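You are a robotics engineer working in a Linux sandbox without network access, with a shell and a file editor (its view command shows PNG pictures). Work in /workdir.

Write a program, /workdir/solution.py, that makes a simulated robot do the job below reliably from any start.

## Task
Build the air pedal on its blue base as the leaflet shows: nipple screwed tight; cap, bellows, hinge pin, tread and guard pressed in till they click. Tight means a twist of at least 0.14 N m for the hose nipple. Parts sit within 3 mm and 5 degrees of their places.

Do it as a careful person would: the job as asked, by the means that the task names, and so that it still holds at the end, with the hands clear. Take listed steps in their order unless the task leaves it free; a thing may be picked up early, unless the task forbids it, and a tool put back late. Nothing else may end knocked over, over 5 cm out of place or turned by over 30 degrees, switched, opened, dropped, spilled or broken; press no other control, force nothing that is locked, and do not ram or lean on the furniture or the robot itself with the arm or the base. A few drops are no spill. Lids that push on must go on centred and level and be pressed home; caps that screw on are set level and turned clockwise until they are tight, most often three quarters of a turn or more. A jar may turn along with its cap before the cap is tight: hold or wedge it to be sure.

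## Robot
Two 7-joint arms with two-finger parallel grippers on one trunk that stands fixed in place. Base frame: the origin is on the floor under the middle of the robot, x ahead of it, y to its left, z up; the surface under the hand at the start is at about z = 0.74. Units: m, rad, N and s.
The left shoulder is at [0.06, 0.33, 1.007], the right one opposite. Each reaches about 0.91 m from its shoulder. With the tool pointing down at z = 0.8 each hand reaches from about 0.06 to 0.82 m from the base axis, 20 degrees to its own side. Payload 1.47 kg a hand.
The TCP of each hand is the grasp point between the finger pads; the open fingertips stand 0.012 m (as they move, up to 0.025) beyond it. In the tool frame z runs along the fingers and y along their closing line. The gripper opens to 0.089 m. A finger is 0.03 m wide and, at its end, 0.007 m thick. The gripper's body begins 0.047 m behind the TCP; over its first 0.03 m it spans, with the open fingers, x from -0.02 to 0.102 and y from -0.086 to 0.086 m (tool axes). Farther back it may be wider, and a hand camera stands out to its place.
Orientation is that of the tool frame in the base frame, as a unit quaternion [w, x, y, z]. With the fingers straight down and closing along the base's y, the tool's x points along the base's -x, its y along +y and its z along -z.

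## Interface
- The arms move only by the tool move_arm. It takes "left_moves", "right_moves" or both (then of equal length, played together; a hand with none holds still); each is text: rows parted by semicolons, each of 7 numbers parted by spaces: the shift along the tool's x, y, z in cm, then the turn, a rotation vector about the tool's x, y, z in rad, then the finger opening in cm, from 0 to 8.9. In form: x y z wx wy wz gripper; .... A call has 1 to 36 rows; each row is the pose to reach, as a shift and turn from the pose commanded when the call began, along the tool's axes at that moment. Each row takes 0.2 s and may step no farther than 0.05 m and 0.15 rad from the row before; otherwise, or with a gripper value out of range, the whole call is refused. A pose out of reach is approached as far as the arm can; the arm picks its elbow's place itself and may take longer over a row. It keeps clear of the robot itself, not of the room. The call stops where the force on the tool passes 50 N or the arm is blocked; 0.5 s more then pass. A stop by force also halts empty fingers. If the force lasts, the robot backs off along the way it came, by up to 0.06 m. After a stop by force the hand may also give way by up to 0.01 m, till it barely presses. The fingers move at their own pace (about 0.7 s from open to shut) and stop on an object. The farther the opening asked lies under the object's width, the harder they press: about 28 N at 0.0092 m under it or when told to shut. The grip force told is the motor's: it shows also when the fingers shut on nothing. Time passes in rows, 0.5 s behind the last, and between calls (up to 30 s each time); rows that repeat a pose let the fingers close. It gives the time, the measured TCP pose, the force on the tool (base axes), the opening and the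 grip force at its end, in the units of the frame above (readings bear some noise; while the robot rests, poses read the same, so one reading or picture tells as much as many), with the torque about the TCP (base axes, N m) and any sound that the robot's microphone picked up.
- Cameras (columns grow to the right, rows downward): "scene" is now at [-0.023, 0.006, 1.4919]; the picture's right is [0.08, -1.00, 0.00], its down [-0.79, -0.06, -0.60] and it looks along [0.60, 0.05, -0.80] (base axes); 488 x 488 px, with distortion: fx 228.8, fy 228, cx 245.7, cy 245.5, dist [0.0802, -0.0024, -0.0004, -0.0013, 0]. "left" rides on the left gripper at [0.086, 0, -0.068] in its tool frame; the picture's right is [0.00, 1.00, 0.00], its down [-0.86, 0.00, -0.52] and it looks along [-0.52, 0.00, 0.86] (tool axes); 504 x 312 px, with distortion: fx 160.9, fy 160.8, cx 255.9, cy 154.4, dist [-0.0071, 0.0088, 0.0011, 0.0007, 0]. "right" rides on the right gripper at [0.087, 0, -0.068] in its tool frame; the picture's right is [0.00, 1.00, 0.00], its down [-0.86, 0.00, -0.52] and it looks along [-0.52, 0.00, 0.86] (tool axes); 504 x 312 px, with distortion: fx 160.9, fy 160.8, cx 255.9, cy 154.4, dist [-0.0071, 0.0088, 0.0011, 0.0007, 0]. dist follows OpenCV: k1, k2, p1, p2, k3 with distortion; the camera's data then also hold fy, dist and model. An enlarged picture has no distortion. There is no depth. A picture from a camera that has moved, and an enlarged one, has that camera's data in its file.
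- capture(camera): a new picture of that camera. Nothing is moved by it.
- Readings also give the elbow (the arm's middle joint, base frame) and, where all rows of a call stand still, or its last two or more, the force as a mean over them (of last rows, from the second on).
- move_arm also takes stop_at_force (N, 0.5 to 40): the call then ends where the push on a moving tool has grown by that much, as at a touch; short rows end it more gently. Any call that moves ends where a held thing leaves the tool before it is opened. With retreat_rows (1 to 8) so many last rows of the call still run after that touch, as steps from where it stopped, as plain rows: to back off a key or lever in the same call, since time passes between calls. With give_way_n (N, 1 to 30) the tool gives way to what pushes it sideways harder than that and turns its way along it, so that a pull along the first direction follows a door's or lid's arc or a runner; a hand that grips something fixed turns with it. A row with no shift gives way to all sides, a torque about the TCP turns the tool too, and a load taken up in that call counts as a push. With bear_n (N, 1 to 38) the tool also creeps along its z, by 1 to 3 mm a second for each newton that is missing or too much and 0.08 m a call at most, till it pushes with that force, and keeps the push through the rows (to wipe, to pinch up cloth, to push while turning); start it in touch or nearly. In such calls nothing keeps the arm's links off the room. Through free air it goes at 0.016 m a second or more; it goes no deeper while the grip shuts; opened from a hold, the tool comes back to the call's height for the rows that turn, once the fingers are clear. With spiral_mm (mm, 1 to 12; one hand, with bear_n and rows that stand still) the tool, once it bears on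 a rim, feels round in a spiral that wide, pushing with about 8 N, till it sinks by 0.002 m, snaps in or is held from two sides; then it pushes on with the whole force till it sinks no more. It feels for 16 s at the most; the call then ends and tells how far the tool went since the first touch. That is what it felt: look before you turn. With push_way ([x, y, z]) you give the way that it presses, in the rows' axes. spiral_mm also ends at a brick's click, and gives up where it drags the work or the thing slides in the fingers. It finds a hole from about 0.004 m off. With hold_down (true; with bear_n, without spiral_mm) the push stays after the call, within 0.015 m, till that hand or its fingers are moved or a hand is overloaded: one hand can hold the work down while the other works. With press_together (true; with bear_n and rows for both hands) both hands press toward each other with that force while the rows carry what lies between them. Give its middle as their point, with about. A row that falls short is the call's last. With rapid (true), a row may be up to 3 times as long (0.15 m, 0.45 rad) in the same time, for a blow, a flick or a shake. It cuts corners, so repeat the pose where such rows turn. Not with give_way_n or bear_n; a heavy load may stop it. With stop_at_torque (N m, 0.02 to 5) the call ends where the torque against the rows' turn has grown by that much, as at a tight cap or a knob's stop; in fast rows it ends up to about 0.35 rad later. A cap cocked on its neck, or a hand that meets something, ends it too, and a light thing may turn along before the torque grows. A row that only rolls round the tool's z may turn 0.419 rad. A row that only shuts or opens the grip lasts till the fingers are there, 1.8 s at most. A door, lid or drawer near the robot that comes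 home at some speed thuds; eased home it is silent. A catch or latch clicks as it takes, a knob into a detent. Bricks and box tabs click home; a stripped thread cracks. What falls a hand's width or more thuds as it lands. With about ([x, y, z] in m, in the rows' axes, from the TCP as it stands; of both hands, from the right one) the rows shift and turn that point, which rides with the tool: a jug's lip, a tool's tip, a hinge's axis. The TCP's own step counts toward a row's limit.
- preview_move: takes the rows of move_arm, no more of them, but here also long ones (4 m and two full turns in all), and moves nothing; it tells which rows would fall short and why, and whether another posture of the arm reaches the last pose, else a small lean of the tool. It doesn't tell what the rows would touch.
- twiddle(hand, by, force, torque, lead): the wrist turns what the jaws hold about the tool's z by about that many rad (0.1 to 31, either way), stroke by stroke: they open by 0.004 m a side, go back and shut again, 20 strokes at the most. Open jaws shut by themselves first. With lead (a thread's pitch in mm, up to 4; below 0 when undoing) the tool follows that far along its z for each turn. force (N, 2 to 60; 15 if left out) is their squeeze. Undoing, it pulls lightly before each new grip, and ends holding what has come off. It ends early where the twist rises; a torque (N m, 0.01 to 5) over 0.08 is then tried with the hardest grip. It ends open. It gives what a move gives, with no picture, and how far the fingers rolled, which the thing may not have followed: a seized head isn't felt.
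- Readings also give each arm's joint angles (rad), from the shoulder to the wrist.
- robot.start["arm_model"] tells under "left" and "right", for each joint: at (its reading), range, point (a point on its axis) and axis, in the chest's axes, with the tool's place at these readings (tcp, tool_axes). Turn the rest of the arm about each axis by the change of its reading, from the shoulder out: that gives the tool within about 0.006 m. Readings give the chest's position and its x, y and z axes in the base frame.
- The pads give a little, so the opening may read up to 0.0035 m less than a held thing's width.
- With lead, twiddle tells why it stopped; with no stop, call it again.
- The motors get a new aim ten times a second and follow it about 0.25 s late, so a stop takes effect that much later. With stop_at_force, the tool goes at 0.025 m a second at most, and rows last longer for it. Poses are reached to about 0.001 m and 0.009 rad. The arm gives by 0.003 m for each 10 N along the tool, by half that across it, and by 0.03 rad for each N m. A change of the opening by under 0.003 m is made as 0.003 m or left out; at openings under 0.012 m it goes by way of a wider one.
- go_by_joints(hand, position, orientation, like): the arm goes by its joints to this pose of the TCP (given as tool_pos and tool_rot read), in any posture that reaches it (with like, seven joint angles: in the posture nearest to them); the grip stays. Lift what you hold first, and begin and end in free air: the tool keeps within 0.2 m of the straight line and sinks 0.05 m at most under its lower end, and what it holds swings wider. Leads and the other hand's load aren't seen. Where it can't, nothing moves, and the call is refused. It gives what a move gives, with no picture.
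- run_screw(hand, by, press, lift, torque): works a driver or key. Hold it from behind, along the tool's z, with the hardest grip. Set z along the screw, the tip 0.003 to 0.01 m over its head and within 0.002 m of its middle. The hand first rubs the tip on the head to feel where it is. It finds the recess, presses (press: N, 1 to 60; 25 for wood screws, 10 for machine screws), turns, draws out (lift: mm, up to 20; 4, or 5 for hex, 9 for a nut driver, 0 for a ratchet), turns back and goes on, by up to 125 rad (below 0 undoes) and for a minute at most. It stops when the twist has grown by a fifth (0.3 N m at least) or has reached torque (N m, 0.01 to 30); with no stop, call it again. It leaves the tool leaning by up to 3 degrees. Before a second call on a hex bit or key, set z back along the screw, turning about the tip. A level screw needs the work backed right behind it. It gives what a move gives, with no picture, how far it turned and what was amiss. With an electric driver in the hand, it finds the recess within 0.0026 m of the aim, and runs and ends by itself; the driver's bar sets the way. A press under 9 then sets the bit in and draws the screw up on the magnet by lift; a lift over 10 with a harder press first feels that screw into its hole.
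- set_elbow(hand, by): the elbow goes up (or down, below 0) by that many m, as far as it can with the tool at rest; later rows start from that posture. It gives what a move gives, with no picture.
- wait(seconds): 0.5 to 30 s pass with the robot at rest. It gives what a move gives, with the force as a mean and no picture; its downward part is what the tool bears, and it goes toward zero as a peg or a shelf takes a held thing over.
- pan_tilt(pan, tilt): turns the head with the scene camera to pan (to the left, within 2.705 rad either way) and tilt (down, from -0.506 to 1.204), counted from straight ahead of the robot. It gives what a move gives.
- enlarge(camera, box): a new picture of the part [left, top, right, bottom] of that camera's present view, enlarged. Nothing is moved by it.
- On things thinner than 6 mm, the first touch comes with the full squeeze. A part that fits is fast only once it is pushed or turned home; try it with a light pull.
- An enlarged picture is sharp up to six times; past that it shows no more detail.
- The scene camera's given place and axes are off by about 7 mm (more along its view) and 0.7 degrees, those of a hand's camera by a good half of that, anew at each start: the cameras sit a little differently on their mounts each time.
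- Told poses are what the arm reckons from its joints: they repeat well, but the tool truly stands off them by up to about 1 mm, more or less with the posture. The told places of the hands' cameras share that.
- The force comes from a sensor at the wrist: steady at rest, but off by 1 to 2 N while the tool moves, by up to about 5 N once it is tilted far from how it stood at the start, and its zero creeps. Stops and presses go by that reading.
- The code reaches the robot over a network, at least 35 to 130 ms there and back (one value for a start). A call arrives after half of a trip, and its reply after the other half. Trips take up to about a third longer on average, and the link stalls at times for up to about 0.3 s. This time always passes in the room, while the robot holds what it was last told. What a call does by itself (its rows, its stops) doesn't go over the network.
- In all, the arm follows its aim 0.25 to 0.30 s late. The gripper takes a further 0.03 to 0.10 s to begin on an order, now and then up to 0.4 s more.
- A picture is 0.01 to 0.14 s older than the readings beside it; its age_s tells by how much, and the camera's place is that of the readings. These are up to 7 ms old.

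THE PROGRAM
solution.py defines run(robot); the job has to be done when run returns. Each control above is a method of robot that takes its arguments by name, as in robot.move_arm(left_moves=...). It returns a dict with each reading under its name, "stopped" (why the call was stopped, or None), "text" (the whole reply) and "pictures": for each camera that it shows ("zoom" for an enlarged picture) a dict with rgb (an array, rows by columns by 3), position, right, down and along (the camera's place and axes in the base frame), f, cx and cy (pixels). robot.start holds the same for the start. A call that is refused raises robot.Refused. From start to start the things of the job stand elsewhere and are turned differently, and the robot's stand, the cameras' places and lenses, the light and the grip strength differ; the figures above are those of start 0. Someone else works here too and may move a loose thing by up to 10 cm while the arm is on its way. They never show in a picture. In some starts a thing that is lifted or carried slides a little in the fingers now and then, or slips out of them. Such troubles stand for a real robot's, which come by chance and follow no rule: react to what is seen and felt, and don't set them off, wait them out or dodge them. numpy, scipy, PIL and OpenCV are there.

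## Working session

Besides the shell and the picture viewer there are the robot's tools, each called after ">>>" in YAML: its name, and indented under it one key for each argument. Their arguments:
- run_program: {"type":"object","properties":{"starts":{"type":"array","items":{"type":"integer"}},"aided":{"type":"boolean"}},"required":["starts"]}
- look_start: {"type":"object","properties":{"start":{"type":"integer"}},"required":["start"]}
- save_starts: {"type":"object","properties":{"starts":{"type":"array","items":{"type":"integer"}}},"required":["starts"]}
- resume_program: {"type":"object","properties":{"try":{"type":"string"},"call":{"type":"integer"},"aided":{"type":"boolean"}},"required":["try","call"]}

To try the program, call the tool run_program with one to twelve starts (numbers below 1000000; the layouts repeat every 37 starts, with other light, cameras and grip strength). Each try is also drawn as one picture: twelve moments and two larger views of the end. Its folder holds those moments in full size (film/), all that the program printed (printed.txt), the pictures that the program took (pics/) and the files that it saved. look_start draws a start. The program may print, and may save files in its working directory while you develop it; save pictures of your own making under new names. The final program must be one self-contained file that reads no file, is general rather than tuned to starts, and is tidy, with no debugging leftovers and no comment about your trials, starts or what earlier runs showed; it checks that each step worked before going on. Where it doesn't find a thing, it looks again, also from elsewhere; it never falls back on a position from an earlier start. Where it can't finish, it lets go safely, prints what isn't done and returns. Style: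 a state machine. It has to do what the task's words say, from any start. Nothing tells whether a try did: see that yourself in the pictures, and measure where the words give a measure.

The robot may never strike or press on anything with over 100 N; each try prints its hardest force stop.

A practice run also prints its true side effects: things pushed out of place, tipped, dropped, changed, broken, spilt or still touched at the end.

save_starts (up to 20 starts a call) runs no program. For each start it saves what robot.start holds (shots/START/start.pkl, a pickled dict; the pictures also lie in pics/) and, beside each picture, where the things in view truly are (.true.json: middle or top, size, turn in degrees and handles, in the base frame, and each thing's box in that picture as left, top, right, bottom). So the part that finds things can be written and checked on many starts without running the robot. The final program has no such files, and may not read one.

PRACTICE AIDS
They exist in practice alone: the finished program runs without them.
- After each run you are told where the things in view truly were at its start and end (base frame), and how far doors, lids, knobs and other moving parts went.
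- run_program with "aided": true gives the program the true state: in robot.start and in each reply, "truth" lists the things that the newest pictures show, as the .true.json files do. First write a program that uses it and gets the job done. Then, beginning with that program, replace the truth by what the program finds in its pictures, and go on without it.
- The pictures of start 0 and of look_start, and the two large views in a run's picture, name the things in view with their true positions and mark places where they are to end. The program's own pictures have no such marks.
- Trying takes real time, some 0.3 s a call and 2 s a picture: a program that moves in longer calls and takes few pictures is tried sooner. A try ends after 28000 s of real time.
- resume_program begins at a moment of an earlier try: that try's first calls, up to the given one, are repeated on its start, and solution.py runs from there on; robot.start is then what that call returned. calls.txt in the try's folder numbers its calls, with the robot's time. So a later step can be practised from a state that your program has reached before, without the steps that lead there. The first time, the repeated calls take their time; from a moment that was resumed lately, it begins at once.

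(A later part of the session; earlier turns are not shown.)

```bash
cd /workdir && cat src/g_survey.py
```

```text
# ----------------------------------------------------------------------------
# Keeping track of the bench
# ----------------------------------------------------------------------------

LOOSE = ('board', 'rest', 'guard', 'treadle', 'tread', 'bellows', 'pin', 'nipple', 'cap', 'spring', 'spring')
LIKELY, SURE = 0.58, 0.85

# How far a pose may be off, in shift and in turn. That between the pads is given in the tool's axes.
FLAT = (0.004, 0.004, 0.0008, 0.006, 0.006, 0.1)
PROPPED = (0.006, 0.006, 0.005, 0.15, 0.15, 0.1)
IN_HAND = (0.0006, 0.001, 0.0006, 0.006, 0.012, 0.006)
SLID = (0.0012, 0.0012, 0.003, 0.05, 0.05, 0.05)
KNOWN = (0.0012, 0.0012, 0.001, 0.004, 0.004, 0.012)
SEATED = (0.002, 0.002, 0.002, 0.05, 0.05, 0.05)
HINGED = (0.0005, 0.0012, 0.0007, 0.005, 0.01, 0.01)

# Further ways in which a part may lie after a fall.
TUMBLES = {
    'nipple': [rot_y(rad(tilt)) @ on_side(0)[:3, :3] for tilt in (-42, 31.5)],
    'pin': [rot_y(rad(-3.3)) @ on_side(0)[:3, :3]],
    'cap': [rot_x(np.pi)],
    'bellows': [on_side(0)[:3, :3]],
    'guard': [rot_x(np.pi / 2), rot_x(np.pi)],
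    'treadle': [rot_x(np.pi / 2), rot_x(-np.pi / 2)],
}


def resting(kind, rests, step=15):
    """A thing in each of the rests with its middle over the origin, at headings a step (degrees) apart."""
    shape, poses = SHAPES[kind], []
    for rest in rests:
        centred = shifted(rest, -np.r_[carry(rest, shape.middle)[:2], carry(rest, shape.corners)[:, 2].min()])
        upright = abs(rest[2, 2]) > 0.9
        span = 360
        if kind in ('tread', 'rest', 'spring') or kind == 'guard' and upright:
            span = 180
        if kind in ROUND and upright:
            span = step
        poses += [frame(R=rot_z(yaw)) @ centred for yaw in rad(np.arange(0, span, step))]
    return poses


def headroom(kind, pose, others):
    """The distance from a part to the nearest thing that it could lean on; below 0 if they overlap."""
    shape, gaps = SHAPES[kind], [0.02]
    for other in others if kind in SEAT_OF else ():
        if np.linalg.norm(other.middle - carry(pose, shape.middle)) < other.shape.radius + shape.radius:
            across = inv(other.pose) @ pose
            gaps += [other.shape.gap(carry(across, shape.rim), 0.02).min(),
                     shape.gap(carry(inv(across), other.shape.rim), 0.02).min()]
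    return min(gaps)


def settled(view, kind, pose, others, give=0.0003):
    """A pose moved along the line of sight till it lies on the table or on what is under it."""
    sight = view.eye - carry(pose, SHAPES[kind].middle)
    lowest = carry(pose, SHAPES[kind].corners)[:, 2].min() - TABLE
    steps = [shifted(pose, sight / sight[2] * (rise - lowest)) for rise in np.arange(0, 0.05, 0.001)]
    return next((step for step in steps if headroom(kind, step, others) > -give), steps[0])


def lies_flat(kind, pose):
    """Whether a pose is one in which a thing rests on a level top."""
    rests = [rest[:3, :3] for rest in RESTS[kind]] + TUMBLES.get(kind, [])
    if kind in ROUND:
        return any(abs(np.arccos(np.clip(pose[2, 2], -1, 1)) - np.arccos(R[2, 2])) < 0.025 for R in rests)
    return any(angle(pose[2, :3], R[2]) < 0.025 for R in rests)


def leeway(kind, pose):
    raised = kind == 'tread' and pose[2, 3] > TABLE + 0.002
    return FLAT if lies_flat(kind, pose) and not raised else PROPPED


def match(search, guesses, reach, others, expected=None):
    """The best fit near any of the guesses. Its score counts paint and edges; an unexpected rest scores less."""
    view, kind = search.view, search.kind
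    slope = (RESTS[kind][0] if expected is None else expected)[2, 2]
    span = max(0.002, 0.1 * SHAPES[kind].radius)

    def judged(pose, spread, doubt):
        fit = refine([view], kind, pose, spread, others, span)
        doubt += 0.07 * (abs(fit.pose[2, 2] - slope) > 0.3) - (cap_signs(view, fit.pose) if kind == 'cap' else 0)
        return Fit((fit.score + search.slide(fit.pose, 0)[0]) / 2 - doubt, fit.pose)
    slid = sorted((search.slide(guess, reach) for guess in guesses), key=lambda found: -found[0])
    slid = slid[:3] + [found for found in slid[3:] if abs(found[1][2, 2] - slope) < 0.3][:1]
    starts = [pose for score, pose in slid if score > max(0.2, 0.8 * slid[0][0])]
    fits = [Fit(0.0, None)]
    for pose in starts + [pose @ on_head(17.5) for pose in starts[:2] if kind == 'cap']:
        low = settled(view, kind, pose, others, 0.003)
        if low[2, 3] > settled(view, kind, pose, ())[2, 3] + 0.002:
            low = settled(view, kind, pose, others)
        fits.append(judged(low, leeway(kind, low), 0))
    flat = best_of(fits)
    if flat.score and kind == 'tread':
        # It may lie on its rest, level or not, and hide most of that.
        sight = view.eye - flat.pose[:3, 3]
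        for rise in (0.006, 0.012):
            fit = judged(shifted(flat.pose, sight / sight[2] * (TABLE + rise - flat.pose[2, 3])), PROPPED, 0.1)
            fit = judged(fit.pose, np.multiply(PROPPED, 0.5), 0.1)
            fits += [fit] * bool(carry(fit.pose, SHAPES[kind].corners)[:, 2].min() > TABLE - 0.003)
    if flat.score and kind in SEAT_OF and (flat.score < SURE or headroom(kind, flat.pose, others) < 0.002):
        middle = carry(flat.pose, SHAPES[kind].middle)
        for lean in [0 * X] + [0.3 * rot_z(a) @ X for a in rad(np.arange(0, 360, 60))]:
            fit = judged(settled(view, kind, turned(flat.pose, lean, middle), others), PROPPED, 0.08)
            fits.append(judged(settled(view, kind, fit.pose, others, 0.001), np.multiply(PROPPED, 0.3), 0.08))
    return best_of(fits)


def best_of(fits):
    return max(fits, key=lambda fit: fit.score)


def hunt(view, kind, bench, others, count=4):
    """Fits for a kind of thing anywhere in a view, the best first."""
    poses, fits = resting(kind, RESTS[kind]), []
    level = TABLE + carry(poses[0], SHAPES[kind].middle)[2]
    centre = view.on_level((view.width / 2, view.height / 2), level)
    reach = SHAPES[kind].radius * (1.1 if kind in ('pin', 'guard') else 0.6)
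    for spot in Search(view, kind, centre, others).spots(level, bench.within)[:count]:
        search = Search(view, kind, spot, others)
        fits.append(Fit(*max((search.slide(shifted(pose, (*spot[:2], TABLE)), reach) for pose in poses),
                             key=lambda found: found[0])))
    return sorted((fit for fit in fits if fit.score > 0.2), key=lambda fit: -fit.score)


def seek(view, kind, pose, reach, others, known=True):
    """The best fit, however the thing may rest, within reach of where it was seen or guessed to be."""
    middle = carry(pose, SHAPES[kind].middle)
    search = Search(view, kind, middle, others)

    def around(rests):
        guesses = resting(kind, rests)
        spots = [view.on_level(view.project(middle), TABLE + carry(guess, SHAPES[kind].middle)[2]) for guess in guesses]
        return [shifted(guess, (*spot[:2], TABLE)) for guess, spot in zip(guesses, spots)]
    expected = pose if known else None
    fit = match(search, [pose] + around(RESTS[kind]), reach, others, expected)
    off_its_block = kind == 'pin' and fit.score and fit.pose[2, 3] < TABLE + 0.012
    if kind in TUMBLES and (fit.score < SURE or off_its_block):
        fit = best_of([fit, match(search, around([frame(R=R) for R in TUMBLES[kind]]), reach, others, expected)])
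    return fit


def find(camera, view, kind, bench):
    """Looks closely at the likely places in a view for a thing that is not known yet."""
    fit = Fit(0.0, None)
    for rough in hunt(view, kind, bench, bench.things):
        close = camera.look(carry(rough.pose, SHAPES[kind].corners), 0.025)
        fit = best_of([fit, seek(close, kind, rough.pose, 0.012 + 0.2 * SHAPES[kind].radius, bench.things, False)])
        if fit.score > 0.75:
            break
    if fit.score < (0.35 if kind == 'rest' else LIKELY):
        return None
    bench.things.append(Thing(kind, fit.pose))
    return bench.things[-1]


def levelled(pose):
    return frame((*pose[:2, 3], TABLE), rot_z(heading(pose[:3, 0])))


def fix_base(view, bench, reach=0.03):
    """Brings the base's pose, and with it all that is fitted, into line with a view of the whole base."""
    base, others = bench.base, bench.besides(bench.base)
    level = levelled(base.pose)
    fit = refine([view], 'base', level, FLAT, others, 0.007)
    if fit.score < 0.55:
        search = Search(view, 'base', base.middle)
        for yaw in (0, 0.12, -0.12):
            start = search.slide(turned(level, yaw * UP, base.middle), reach)[1]
            bench.move_base(start)
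            fit = max(fit, refine([view], 'base', start, FLAT, others, 0.007), key=lambda f: f.score)
    bench.move_base(fit.pose if fit.score > 0.45 else level)
    if fit.score <= 0.45:
        raise Setback('the base is not where it was')


def trim_base(view, bench):
    """Trims the base's pose by the close view of a hand, unless that shows too little of it."""
    base, others = bench.base, bench.besides(bench.base)
    if len(Outline(view, base.shape, base.pose, covers_in(view, others)).points) > 70:
        fit = refine([view], 'base', levelled(base.pose), KNOWN, others, 0.005)
        if fit.score < 0.35:
            raise Setback('the base is not where it was')
        bench.move_base(fit.pose)


def fix_load(view, arm, bench):
    """Trims the hold of a hand by how its load shows in a view, so that the camera's own error drops out."""
    thing, kind, others = arm.load, arm.load.kind, bench.besides(arm.load)
    pads = carry(arm.pose, (0, 0, tip_length(arm.opening) - 0.008))
    taken = arm.pose @ inv(arm.first_hold)
    width = (arm.opening + 0.0007) / arm.span if kind in SOFT else 1
    squash = arm.first_hold @ np.diag([1, width, 1, 1]) @ inv(arm.first_hold)
    spread = np.multiply(IN_HAND, (1, 1, 1, 1, 3 if kind == 'pin' else 1, 1))
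    fit = refine([view], kind, taken @ squash, spread, others, 0.003, arm.pose[:3, :3], pads)
    if fit.score < 0.7 and angle(view.eye - pads, UP) > rad(30):
        slid = refine([view], kind, shifted(taken @ squash, -0.002 * UP), SLID, others, 0.007, pivot=pads)
        fit = best_of([fit, Fit(slid.score - 0.1, slid.pose)])
    thing.pose = like(kind, fit.pose @ np.linalg.inv(squash), taken) if fit.score > 0.5 else taken
    arm.hold = inv(thing.pose) @ arm.pose


class Survey:
    """Finds the things with the scene camera, and notices when they have been moved."""

    def __init__(self, camera, bench):
        self.camera, self.bench = camera, bench

    def wide(self):
        return self.camera.look([(x, y, TABLE) for x in (0.33, 1.0) for y in self.bench.sides], 0)

    def landmarks(self):
        """Starts afresh with the base and the leaflet behind it."""
        bench = self.bench
        bench.things = []
        view = self.wide()
        bench.base = find(self.camera, view, 'base', bench)
        if not bench.base:
            raise Setback('the base is not in sight')
        bench.move_base(levelled(bench.base.pose))
        bench.fence(bench.base)
        guesses = [frame(bench.base.pose[:3, 3] + (0.17, -0.03, 0), rot_z(yaw)) for yaw in rad([-4, 0, 4])]
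        leaflet = match(Search(view, 'leaflet', guesses[0][:3, 3]), guesses, 0.16, ())
        if leaflet.score > 0:
            bench.things.append(Thing('leaflet', leaflet.pose))

    def glimpse(self, view, thing):
        return Fit(*Search(view, thing.kind, thing.middle).slide(thing.pose, 0.012))

    def unmoved(self, view, thing):
        if not thing.glimpse:
            return False
        now, then = self.glimpse(view, thing), thing.glimpse
        return now.score > 0.75 * then.score and apart(now.pose, then.pose)[0] < 0.004

    def follow_base(self):
        bench = self.bench
        try:
            fix_base(self.camera.look(bench.base.corners, 0.03), bench)
        except Setback:
            fix_base(self.camera.look(bench.base.corners, 0.12), bench, 0.13)
            fix_base(self.camera.look(bench.base.corners, 0.03), bench)

    def update(self):
        """Forgets the loose things that have moved, and looks for all that are missing."""
        bench = self.bench
        self.follow_base()
        view = self.wide()
        loose = [t for t in bench.all(*LOOSE) if not t.fitted]
        bench.forget(*[t for t in loose if not self.unmoved(view, t)])
        for k, kind in enumerate(LOOSE):
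            if len(bench.all(kind)) < LOOSE[:k + 1].count(kind):
                thing = find(self.camera, view, kind, bench)
                if thing:
                    thing.glimpse = self.glimpse(view, thing)
```

```bash
cd /workdir && cat src/h_job.py
```

```text
# ----------------------------------------------------------------------------
# The job, as a state machine
# ----------------------------------------------------------------------------

State = enum.Enum('State', 'ORIENT SURVEY SEARCH SHOVE TAKE PUT_DOWN SEAT FASTEN CONFIRM RECOVER FINISH GIVE_UP END')

SETBACKS_PER_STEP, STATES_PER_STEP = 12, 90
AWKWARD = 4.0
TIGHT, TIGHT_ENOUGH = 0.23, 0.18
FIRM_PUSH = 36
FEEL = collections.defaultdict(lambda: 4, pin=8, guard=9)
TIP_OPENING = collections.defaultdict(lambda: 0.013, cap=0.0, pin=0.0)
# A part has gone in if it stops within so many mm of where it should hang.
ROOM = {'nipple': 2.5, 'cap': 4, 'bellows': 3.5, 'spring': 5, 'treadle': 5, 'pin': 4, 'tread': 1.2, 'guard': 5}
# Where to try in turn, away from the camera and across its view, and how much more room is then granted (mm).
PROBES = ((0, 0, 0), (1.7, 0, 0), (-1.7, 0, 0), (0, 1.5, 0), (0, -1.5, 0), (3.4, 0, 0), (-3.4, 0, 0), (0, 0, 1.5))


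class Job:
    """Each state is a method that returns the next state, or raises Setback."""

    def __init__(self, robot):
        self.robot, self.bench = robot, Bench()
        self.arms = self.left, self.right = Arm(robot, 'left'), Arm(robot, 'right')
        self.eyes = {arm: Camera(robot, arm.side, robot.start['pictures'][arm.side], arm) for arm in self.arms}
        self.survey = None
        self.done = 0
        self.begin_step()

    def begin_step(self):
        self.part, self.arm, self.origin, self.stopover = None, self.left, None, None
        self.visits = collections.Counter()
        self.misses = self.fastenings = 0
        self.fastened = False
        self.clicks = self.left.clicks + self.right.clicks
        self.bench.shunned = []

    def run(self):
        state = State.ORIENT
        while state is not State.END:
            self.visits[state] += 1
            if self.visits[State.RECOVER] > SETBACKS_PER_STEP or sum(self.visits.values()) > STATES_PER_STEP:
                state = State.GIVE_UP
            try:
                state = getattr(self, state.name.lower() + '_state')()
            except Setback as setback:
                print('%s: %s' % (state.name, setback))
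                state = State.RECOVER

    # What the step at hand asks for

    @property
    def step(self):
        return STEPS[self.done]

    @property
    def way(self):
        return rot_z(heading(self.bench.base.pose[:3, 0])) @ self.step.way

    @property
    def rise(self):
        return -self.way * (self.step.clear + (5 if self.step.kind == 'pin' else 35)) * MM

    def seat(self, short=0.0):
        """Where the part goes, or that pose some mm short of it. The tread goes where the treadle's holes are."""
        ground = self.bench.base.pose
        if self.step.kind == 'tread':
            ground = self.bench.all('treadle')[0].pose @ inv(SEAT_OF['treadle'])
        return shifted(ground @ self.step.seat, -self.way * short * MM)

    def short_of_seat(self):
        """How far (mm) the part still has to go."""
        return (like(self.part.kind, self.seat(), self.part.pose) - self.part.pose)[:3, 3] @ self.way / MM

    def clicked(self):
        return self.left.clicks + self.right.clicks > self.clicks

    def loose_parts(self):
        return [thing for thing in self.bench.all(self.step.kind) if not thing.fitted]

    # Small skills

    def bring(self, arm, pose, opening=None):
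        """Takes one arm to a pose and lets it come to rest; the other one keeps out of the way."""
        self.bench.park(self.right if arm is self.left else self.left)
        self.arm = arm
        self.bench.travel(arm, pose)
        arm.play([arm.aim] * 2, opening)

    def look(self, *points, margin=0.02):
        return self.eyes[self.arm].look(np.vstack(points), margin)

    def overlook(self, arm, point, distance=0.2):
        """Brings a hand's camera over a point."""
        side = 1 if arm is self.left else -1
        self.bring(arm, self.bench.outlook(arm, point, side * rad([65, 110, 20, 155]), distance), WIDEST)

    def check_load(self):
        if not self.arm.holding():
            raise Setback('the %s has slipped out' % self.part.kind)

    @contextlib.contextmanager
    def risking(self, *tools):
        """If the block meets a setback other than a slip, later plans avoid these poses of the tool."""
        try:
            yield
        except Setback:
            if not self.arm.load or self.arm.holding():
                self.bench.shunned += tools
            raise

    def let_go(self):
        arm = self.arm
        wide = spread_for(arm.opening)
        arm.load = None
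        arm.grip(wide)
        arm.line(backed(arm.aim, HOVER), pace=0.015, dwell=2)

    def brace(self):
        """Stands the left fingers behind the far lug, one on each side of where the pin comes out."""
        bench, way = self.bench, self.way
        point = carry(bench.base.pose, np.array([HINGE[0], 37, HINGE[1] - 4]) * MM)
        arm, pose = bench.tips_at([self.left], bench.base, point, -way, 0.013)
        arm.grip(0.013)
        bench.travel(arm, shifted(pose, 0.04 * UP + 0.02 * way))
        if not (arm.line(shifted(pose, 0.006 * way), pace=0.005, stop_at_force=6) and arm.line(pose, pace=0.003, dwell=1)):
            raise Setback('something is in the way behind the lug')
        return arm

    def unbrace(self):
        self.left.line(shifted(self.left.pose, 0.012 * self.way), pace=0.01)
        self.bench.park(self.left)

    def press(self):
        """Presses the part along its way with the fingertips till it clicks."""
        bench, part, way = self.bench, self.part, self.way
        braced, opening = part.kind == 'pin', TIP_OPENING[part.kind]
        arms = [self.right] if braced else sorted(self.arms, key=lambda arm: arm is not self.arm)

        def spot():
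            return carry(self.seat(self.step.hang + 4), (0, 0, part.shape.corners[:, 2].max()))
        arm, pose = bench.tips_at(arms, part, spot(), way, opening)
        planned = spot()
        arm.grip(opening)
        self.bring(arm, shifted(pose, 0.025 * UP - 0.01 * way))
        trim_base(self.look(part.corners, margin=0.055), bench)
        if not arm.steer(shifted(pose, spot() - planned), pace=0.005, dwell=1, stop_at_force=6):
            raise Setback('the %s stands higher than it should' % part.kind)
        backstop = self.brace() if braced else None
        start = arm.aim
        arm.push(way, 0.03, FIRM_PUSH, 0.0025, backstop)
        self.relax(arm, backstop)
        arm.line(shifted(start, 0.025 * UP - 0.01 * way), pace=0.015, dwell=2)
        return self.clicked()

    def relax(self, arm, backstop):
        """Ends a push; against a backstop both hands give up their share of it by turns."""
        if backstop:
            arm.line(between(arm.aim, arm.pose, 0.5), pace=0.01)
            backstop.ease()
        arm.ease()
        if backstop:
            self.unbrace()

    def screw(self):
        """Turns the part clockwise, stroke by stroke, till the wrist reads that it is tight."""
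        bench, part = self.bench, self.part
        arm, first, sweep = bench.stroke(sorted(self.arms, key=lambda arm: arm is not self.arm), part, self.seat())
        hold = inv(self.seat()) @ first
        arm.grip(KNURL_OPEN)
        self.bring(arm, backed(first, 0.05))
        trim_base(self.look(part.corners, margin=0.055), bench)
        centre, first = self.seat()[:3, 3], self.seat() @ hold
        shut = KNURL.width * MM - SQUEEZE[part.kind]

        def at(turn):
            return shifted(turned(first, -turn * UP, centre), -0.0003 * turn * UP)

        def regrip():
            turn = -rotvec(arm.aim[:3, :3] @ first[:3, :3].T)[2]
            back = [at(t) for t in np.linspace(turn, 0, int(abs(turn) / 0.4) + 2)]
            arm.play([arm.aim] + back + [first] * 2, [KNURL_OPEN] * (len(back) + 2) + [shut], rapid=True)
            if abs(arm.opening - KNURL.width * MM) > 0.003:
                raise Setback('the fingers have missed the knurl')

        def tighten():
            regrip()
            slack = arm.twist(centre)
            for turn in rad(np.arange(3, 46, 3)):
                arm.play([at(turn)] * 2)
                if arm.twist(centre) - slack > TIGHT:
                    break
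            loaded = arm.twist(centre)
            arm.play([arm.aim] * 3, KNURL_OPEN)
            return loaded - arm.twist(centre)

        if not arm.steer(first, pace=0.005, dwell=1, stop_at_force=6):
            raise Setback('the fingers cannot get round the knurl')
        first, tight = arm.aim, False
        for turns in np.arange(0, 7, sweep / (2 * np.pi)):
            regrip()
            brisk = bool(turns < 2.5 and self.fastenings == 1)
            rows = [at(t) for t in np.linspace(0, sweep, int(sweep / (0.3 if brisk else 0.13)) + 2)[1:]]
            tight = not arm.play(rows, stop_at_torque=0.12, rapid=brisk) and tighten() > TIGHT_ENOUGH
            if tight:
                break
        arm.grip(KNURL_OPEN)
        arm.line(backed(arm.aim, 0.05), pace=0.015, dwell=2)
        return tight

    # The states

    def orient_state(self):
        """Finds the base, and learns from it how each camera sits on its mount."""
        bench = self.bench
        self.survey = None
        for arm in self.arms:
            bench.park(arm)
        self.robot.pan_tilt(pan=(0, 0.15, -0.15)[self.visits[State.RECOVER] % 3], tilt=0.85)
        survey = Survey(Camera(self.robot, 'scene', self.robot.capture(camera='scene')['pictures']['scene']), bench)
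        survey.landmarks()
        for arm, side in zip(self.arms, SIDES):
            views = []
            for yaw in (20, 110, 200):
                self.bring(arm, bench.outlook(arm, bench.base.middle, side * rad([yaw, yaw + 15])))
                views.append(self.look(bench.base.corners))
            self.eyes[arm].mount, fit = calibrate(views, bench.base.pose, 0.55)
            if fit.score < 0.5:
                raise Setback('the views of the base do not agree')
            bench.move_base(fit.pose)
            bench.park(arm)
        survey.camera.mount, fit = calibrate([survey.camera.look(bench.base.corners, 0.04)], bench.base.pose, 1, True)
        if fit.score < 0.5:
            raise Setback('the scene camera does not agree with the hands')
        survey.landmarks()
        self.survey = survey
        self.begin_step()
        return State.SURVEY

    def survey_state(self):
        """Looks over the bench, and decides how to go on."""
        for arm in self.arms:
            self.bench.park(arm)
        if self.done == len(STEPS):
            return State.FINISH
        self.survey.update()
        if self.part and self.part.fitted:
            return State.CONFIRM
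        return State.TAKE if self.loose_parts() and self.misses < 2 else State.SEARCH

    def search_state(self):
        """Looks for the part from above with the hands' cameras."""
        bench, kind = self.bench, self.step.kind
        bench.forget(*self.loose_parts())
        self.misses = 0
        for arm, x, y in itertools.product(self.arms[::-1], (0.74, 0.48), (0.08, 0.28)):
            spot = np.array([x, bench.base.pose[1, 3] + (y if arm is self.left else -y), TABLE])
            with contextlib.suppress(Setback):
                self.overlook(arm, spot, 0.3)
                if find(self.eyes[arm], self.look(spot, margin=0.17), kind, bench):
                    return State.TAKE
        raise Setback('the %s is nowhere in sight' % kind)

    def choose(self):
        """The loose part that is easiest to fit, and the plan for it."""
        placing = [self.right] if self.step.kind == 'pin' else self.arms
        plans = [(thing, self.bench.plan(self.arms, thing, self.seat(self.step.hang), self.rise, placing))
                 for thing in self.loose_parts()]
        return min(plans, key=lambda pair: pair[1].cost)

    def sight_part(self):
        """Measures the loose part with the camera of the hand that hovers over it. Returns the picture."""
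        part = self.part
        view = self.look(part.corners, margin=0.025)
        fit = seek(view, part.kind, part.pose, 0.02, self.bench.besides(part))
        part.glimpse = None
        if fit.score < LIKELY:
            self.misses += 1
            raise Setback('the %s is not where it was' % part.kind)
        part.pose = like(part.kind, fit.pose, part.pose)
        return view

    def shove_state(self):
        """Looks closely at a part that is hard to get at; if it still is, slides it into the open."""
        bench, part = self.bench, self.part
        self.overlook(min(self.arms, key=lambda arm: np.linalg.norm(arm.chain.points[0] - part.middle)), part.middle)
        self.sight_part()
        if self.choose()[1].cost < AWKWARD:
            return State.TAKE
        shove = bench.shove(self.arms, part)
        if not shove:
            raise Setback('no hand can get at the ' + part.kind)
        arm, pose, slide = shove
        arm.grip(0.0)
        self.bring(arm, shifted(pose, LIFT * UP))
        if arm.line(pose, pace=0.004, dwell=1, stop_at_force=5):
            arm.line(shifted(pose, slide + RUN_UP * unit(slide)), pace=0.004, stop_at_force=5)
            arm.line(shifted(arm.aim, -0.002 * unit(slide)))
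        arm.line(shifted(arm.aim, LIFT * UP), pace=0.01)
        return State.SURVEY

    def take_state(self):
        """Hovers over the part, measures it twice on the way down, grips and lifts it."""
        bench = self.bench
        part, plan = self.choose()
        self.part, arm, planned, others = part, plan.arm, part.pose, bench.besides(part)
        if plan.cost > AWKWARD * (1 + self.visits[State.SHOVE] / 2):
            return State.SHOVE
        arm.grip(spread_for(plan.width))
        with self.risking(plan.tool):
            self.bring(arm, backed(plan.tool, HOVER))
        views = [self.sight_part()]
        if apart(part.pose, planned)[1] > 0.6 or not bench.allows(arm, part, part.pose @ plan.hold, plan):
            return State.TAKE
        if not arm.line(backed(part.pose @ plan.hold, 0.03), pace=0.01, dwell=2, stop_at_force=6):
            raise Setback('something is in the way to the ' + part.kind)
        views.append(self.look(part.corners, margin=0.01))
        spread = leeway(part.kind, part.pose)
        if refine(views[1:], part.kind, part.pose, spread, others, 0.002).score < 0.35:
            raise Setback('the %s has been moved' % part.kind)
        part.pose = like(part.kind, refine(views, part.kind, part.pose, spread, others, 0.002).pose, planned)

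        tool = part.pose @ plan.hold
        with self.risking(tool, plan.tool):
            arm.steer(backed(tool, 0.026))
            if not arm.steer(tool, pace=0.003, dwell=1, stop_at_force=5):
                if apart(arm.pose, tool)[0] > 0.004:
                    arm.line(backed(arm.aim, 0.04), pace=0.015)
                    raise Setback('the fingers met something short of the ' + part.kind)
                arm.line(shifted(arm.aim, 0.0015 * UP))
            arm.grip(max(0.0, plan.width - SQUEEZE[part.kind]))
            if not arm.holding() or not -SOFT.get(part.kind, 0.003) < arm.opening - plan.width < 0.003:
                self.let_go()
                raise Setback('the fingers have missed the ' + part.kind)
        self.origin, self.stopover = part.pose, plan.stopover
        arm.take_up(part, plan.hold @ inv(tool) @ arm.pose, plan.width)
        arm.line(shifted(arm.aim, LIFT * UP), pace=0.015, dwell=1)
        self.check_load()
        return State.SEAT if plan.stopover is None else State.PUT_DOWN

    def put_down_state(self):
        """Lays the part down in the open or where it came from, to take it with another hold."""
        bench, arm, part = self.bench, self.arm, self.part
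        planned = [] if self.stopover is None else [[self.stopover]]
        choices = (bench.drop_off(arm, places, LIFT * UP) for places in planned + [bench.free_places(part)])
        place = next((choice for choice in choices if choice is not None), self.origin)
        with self.risking(place @ arm.hold):
            self.bring(arm, shifted(place, LIFT * UP) @ arm.hold)
        self.check_load()
        if arm.line(shifted(place, 0.005 * UP) @ arm.hold, pace=0.005, dwell=1, stop_at_force=5):
            arm.push(-UP, 0.02, 2.5)
        arm.ease()
        self.let_go()
        part.pose, self.stopover = place, None
        return State.TAKE if planned else State.SURVEY

    def align(self, place):
        """Measures the base and the held part in one picture, and returns the seat as it is found."""
        bench, part = self.bench, self.part
        self.check_load()
        view = self.look(part.corners, carry(place, part.shape.corners), margin=0.055)
        fix_load(view, self.arm, bench)
        trim_base(view, bench)
        if part.kind == 'tread':
            treadle = bench.all('treadle')[0]
            fit = refine([view], 'treadle', bench.base.pose @ SEAT_OF['treadle'], HINGED, bench.besides(treadle), 0.003)
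            treadle.pose = fit.pose
        return like(part.kind, self.seat(), place)

    def seat_state(self):
        """Carries the part over its seat, lines it up by eye, and feels it in."""
        bench, arm, part, step = self.bench, self.arm, self.part, self.step
        place = bench.drop_off(arm, [self.seat(step.hang)], self.rise)
        if place is None:
            return State.PUT_DOWN
        with self.risking(place @ arm.hold):
            self.bring(arm, shifted(place, self.rise + 0.04 * UP * (part.kind == 'pin')) @ arm.hold)
            place = self.align(place)
            for _ in range(3):
                mouth = shifted(place, -self.way * (step.clear + 5) * MM)
                if not arm.steer(mouth @ arm.hold, pace=0.008, dwell=2, stop_at_force=6):
                    raise Setback('something is in the way of the ' + part.kind)
                place = self.align(place)
                mouth = shifted(place, -self.way * (step.clear + 5) * MM)
                if np.linalg.norm(carry(mouth, part.shape.corners) - part.corners, axis=1).max() < 0.002:
                    break
            self.feel_in(mouth)
        self.let_go()
        part.fitted, self.fastenings = True, 0
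        return State.CONFIRM

    def feel_in(self, mouth):
        """Lowers the held part from the mouth of its seat till it bears there, trying to all sides."""
        arm, part, step, way = self.arm, self.part, self.step, self.way
        backstop = self.brace() if part.kind == 'pin' else None
        across = unit(np.cross(way, part.middle - (arm.pose @ self.eyes[arm].seat)[:3, 3]))
        for a, b, grace in PROBES:
            arm.steer(shifted(mouth, (a * np.cross(across, way) + b * across) * MM) @ arm.hold, dwell=1)
            force = arm.push(way, (step.clear + 13) * MM, FEEL[part.kind], np.clip(step.clear / 8, 1.2, 3) * MM)
            self.check_load()
            above = self.short_of_seat() - step.hang
            entered = self.clicked() or force >= FEEL[part.kind] and -6 < above < ROOM[part.kind] + grace
            if entered:
                break
            arm.ease()
            arm.line(shifted(arm.aim, -way * (step.clear + 5 - self.short_of_seat()) * MM), pace=0.006)
        if entered and backstop and not self.clicked():
            arm.push(way, 0.02, FIRM_PUSH - FEEL[part.kind], 0.002, backstop)
        self.relax(arm, backstop)
        if not entered:
            raise Setback('the %s does not go in' % part.kind)

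    def sits(self):
        """Whether the camera of the hand shows the part on its seat."""
        bench, part = self.bench, self.part
        view = self.look(part.corners, margin=0.05)
        trim_base(view, bench)
        place = part.pose = like(part.kind, self.seat(0 if self.fastened else self.step.hang), part.pose)
        fit = refine([view], part.kind, place, SEATED, bench.besides(part), 0.003)
        off = np.linalg.norm(carry(fit.pose, part.shape.middle) - part.middle)
        return fit.score > 0.48 and off < 0.003 and apart(like(part.kind, fit.pose, place), place)[1] < rad(6)

    def confirm_state(self):
        """Makes sure that the part sits where it should, and sees whether the step is done."""
        part, step = self.part, self.step
        snapped = step.fasten == 'press' and self.clicked()
        self.fastened = self.fastened or snapped or not step.fasten
        sits = snapped or np.linalg.norm(self.arm.pose[:3, 3] - part.middle) < 0.2 and self.sits()
        if not sits:
            self.overlook(self.arm, part.middle)
            sits = self.sits()
        if not sits or not self.fastened and self.fastenings >= 2:
            part.fitted, self.fastened = False, False
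            raise Setback('the %s does not sit in its place' % part.kind)
        if not self.fastened:
            return State.FASTEN
        part.pose = like(part.kind, self.seat(), part.pose)
        print('fitted: the', part.kind)
        self.done += 1
        self.begin_step()
        return State.SURVEY

    def fasten_state(self):
        self.fastenings += 1
        self.fastened = self.screw() if self.step.fasten == 'screw' else self.press()
        return State.CONFIRM

    def recover_state(self):
        """Takes stock of what the hands hold, and gets them clear."""
        self.stopover = None
        for arm in self.arms:
            arm.play([arm.aim])
            if arm.load and not arm.holding():
                self.bench.forget(arm.load)
                arm.load = self.part = None
            if not arm.load and arm.holding():
                arm.grip(spread_for(arm.opening))
            self.bench.stand_off(arm)
        if self.arm.load:
            return State.PUT_DOWN
        return State.SURVEY if self.survey else State.ORIENT

    def finish_state(self):
        print('The air pedal is built.')
        return State.END

    def give_up_state(self):
        """Lays down what is held, takes the hands away and says what is left to do."""
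        for arm in self.arms:
            with contextlib.suppress(Setback):
                if arm.load:
                    self.stopover = None
                    self.put_down_state()
            with contextlib.suppress(Setback):
                if arm.holding():
                    arm.push(-UP, 0.3, 3, 0.005)
                    arm.load = None
                    arm.grip(spread_for(arm.opening))
                self.bench.park(arm)
        print('Not done:', ', '.join(step.kind for step in STEPS[self.done:]) or 'parking the hands')
        return State.END


def run(robot):
    Job(robot).run()
```

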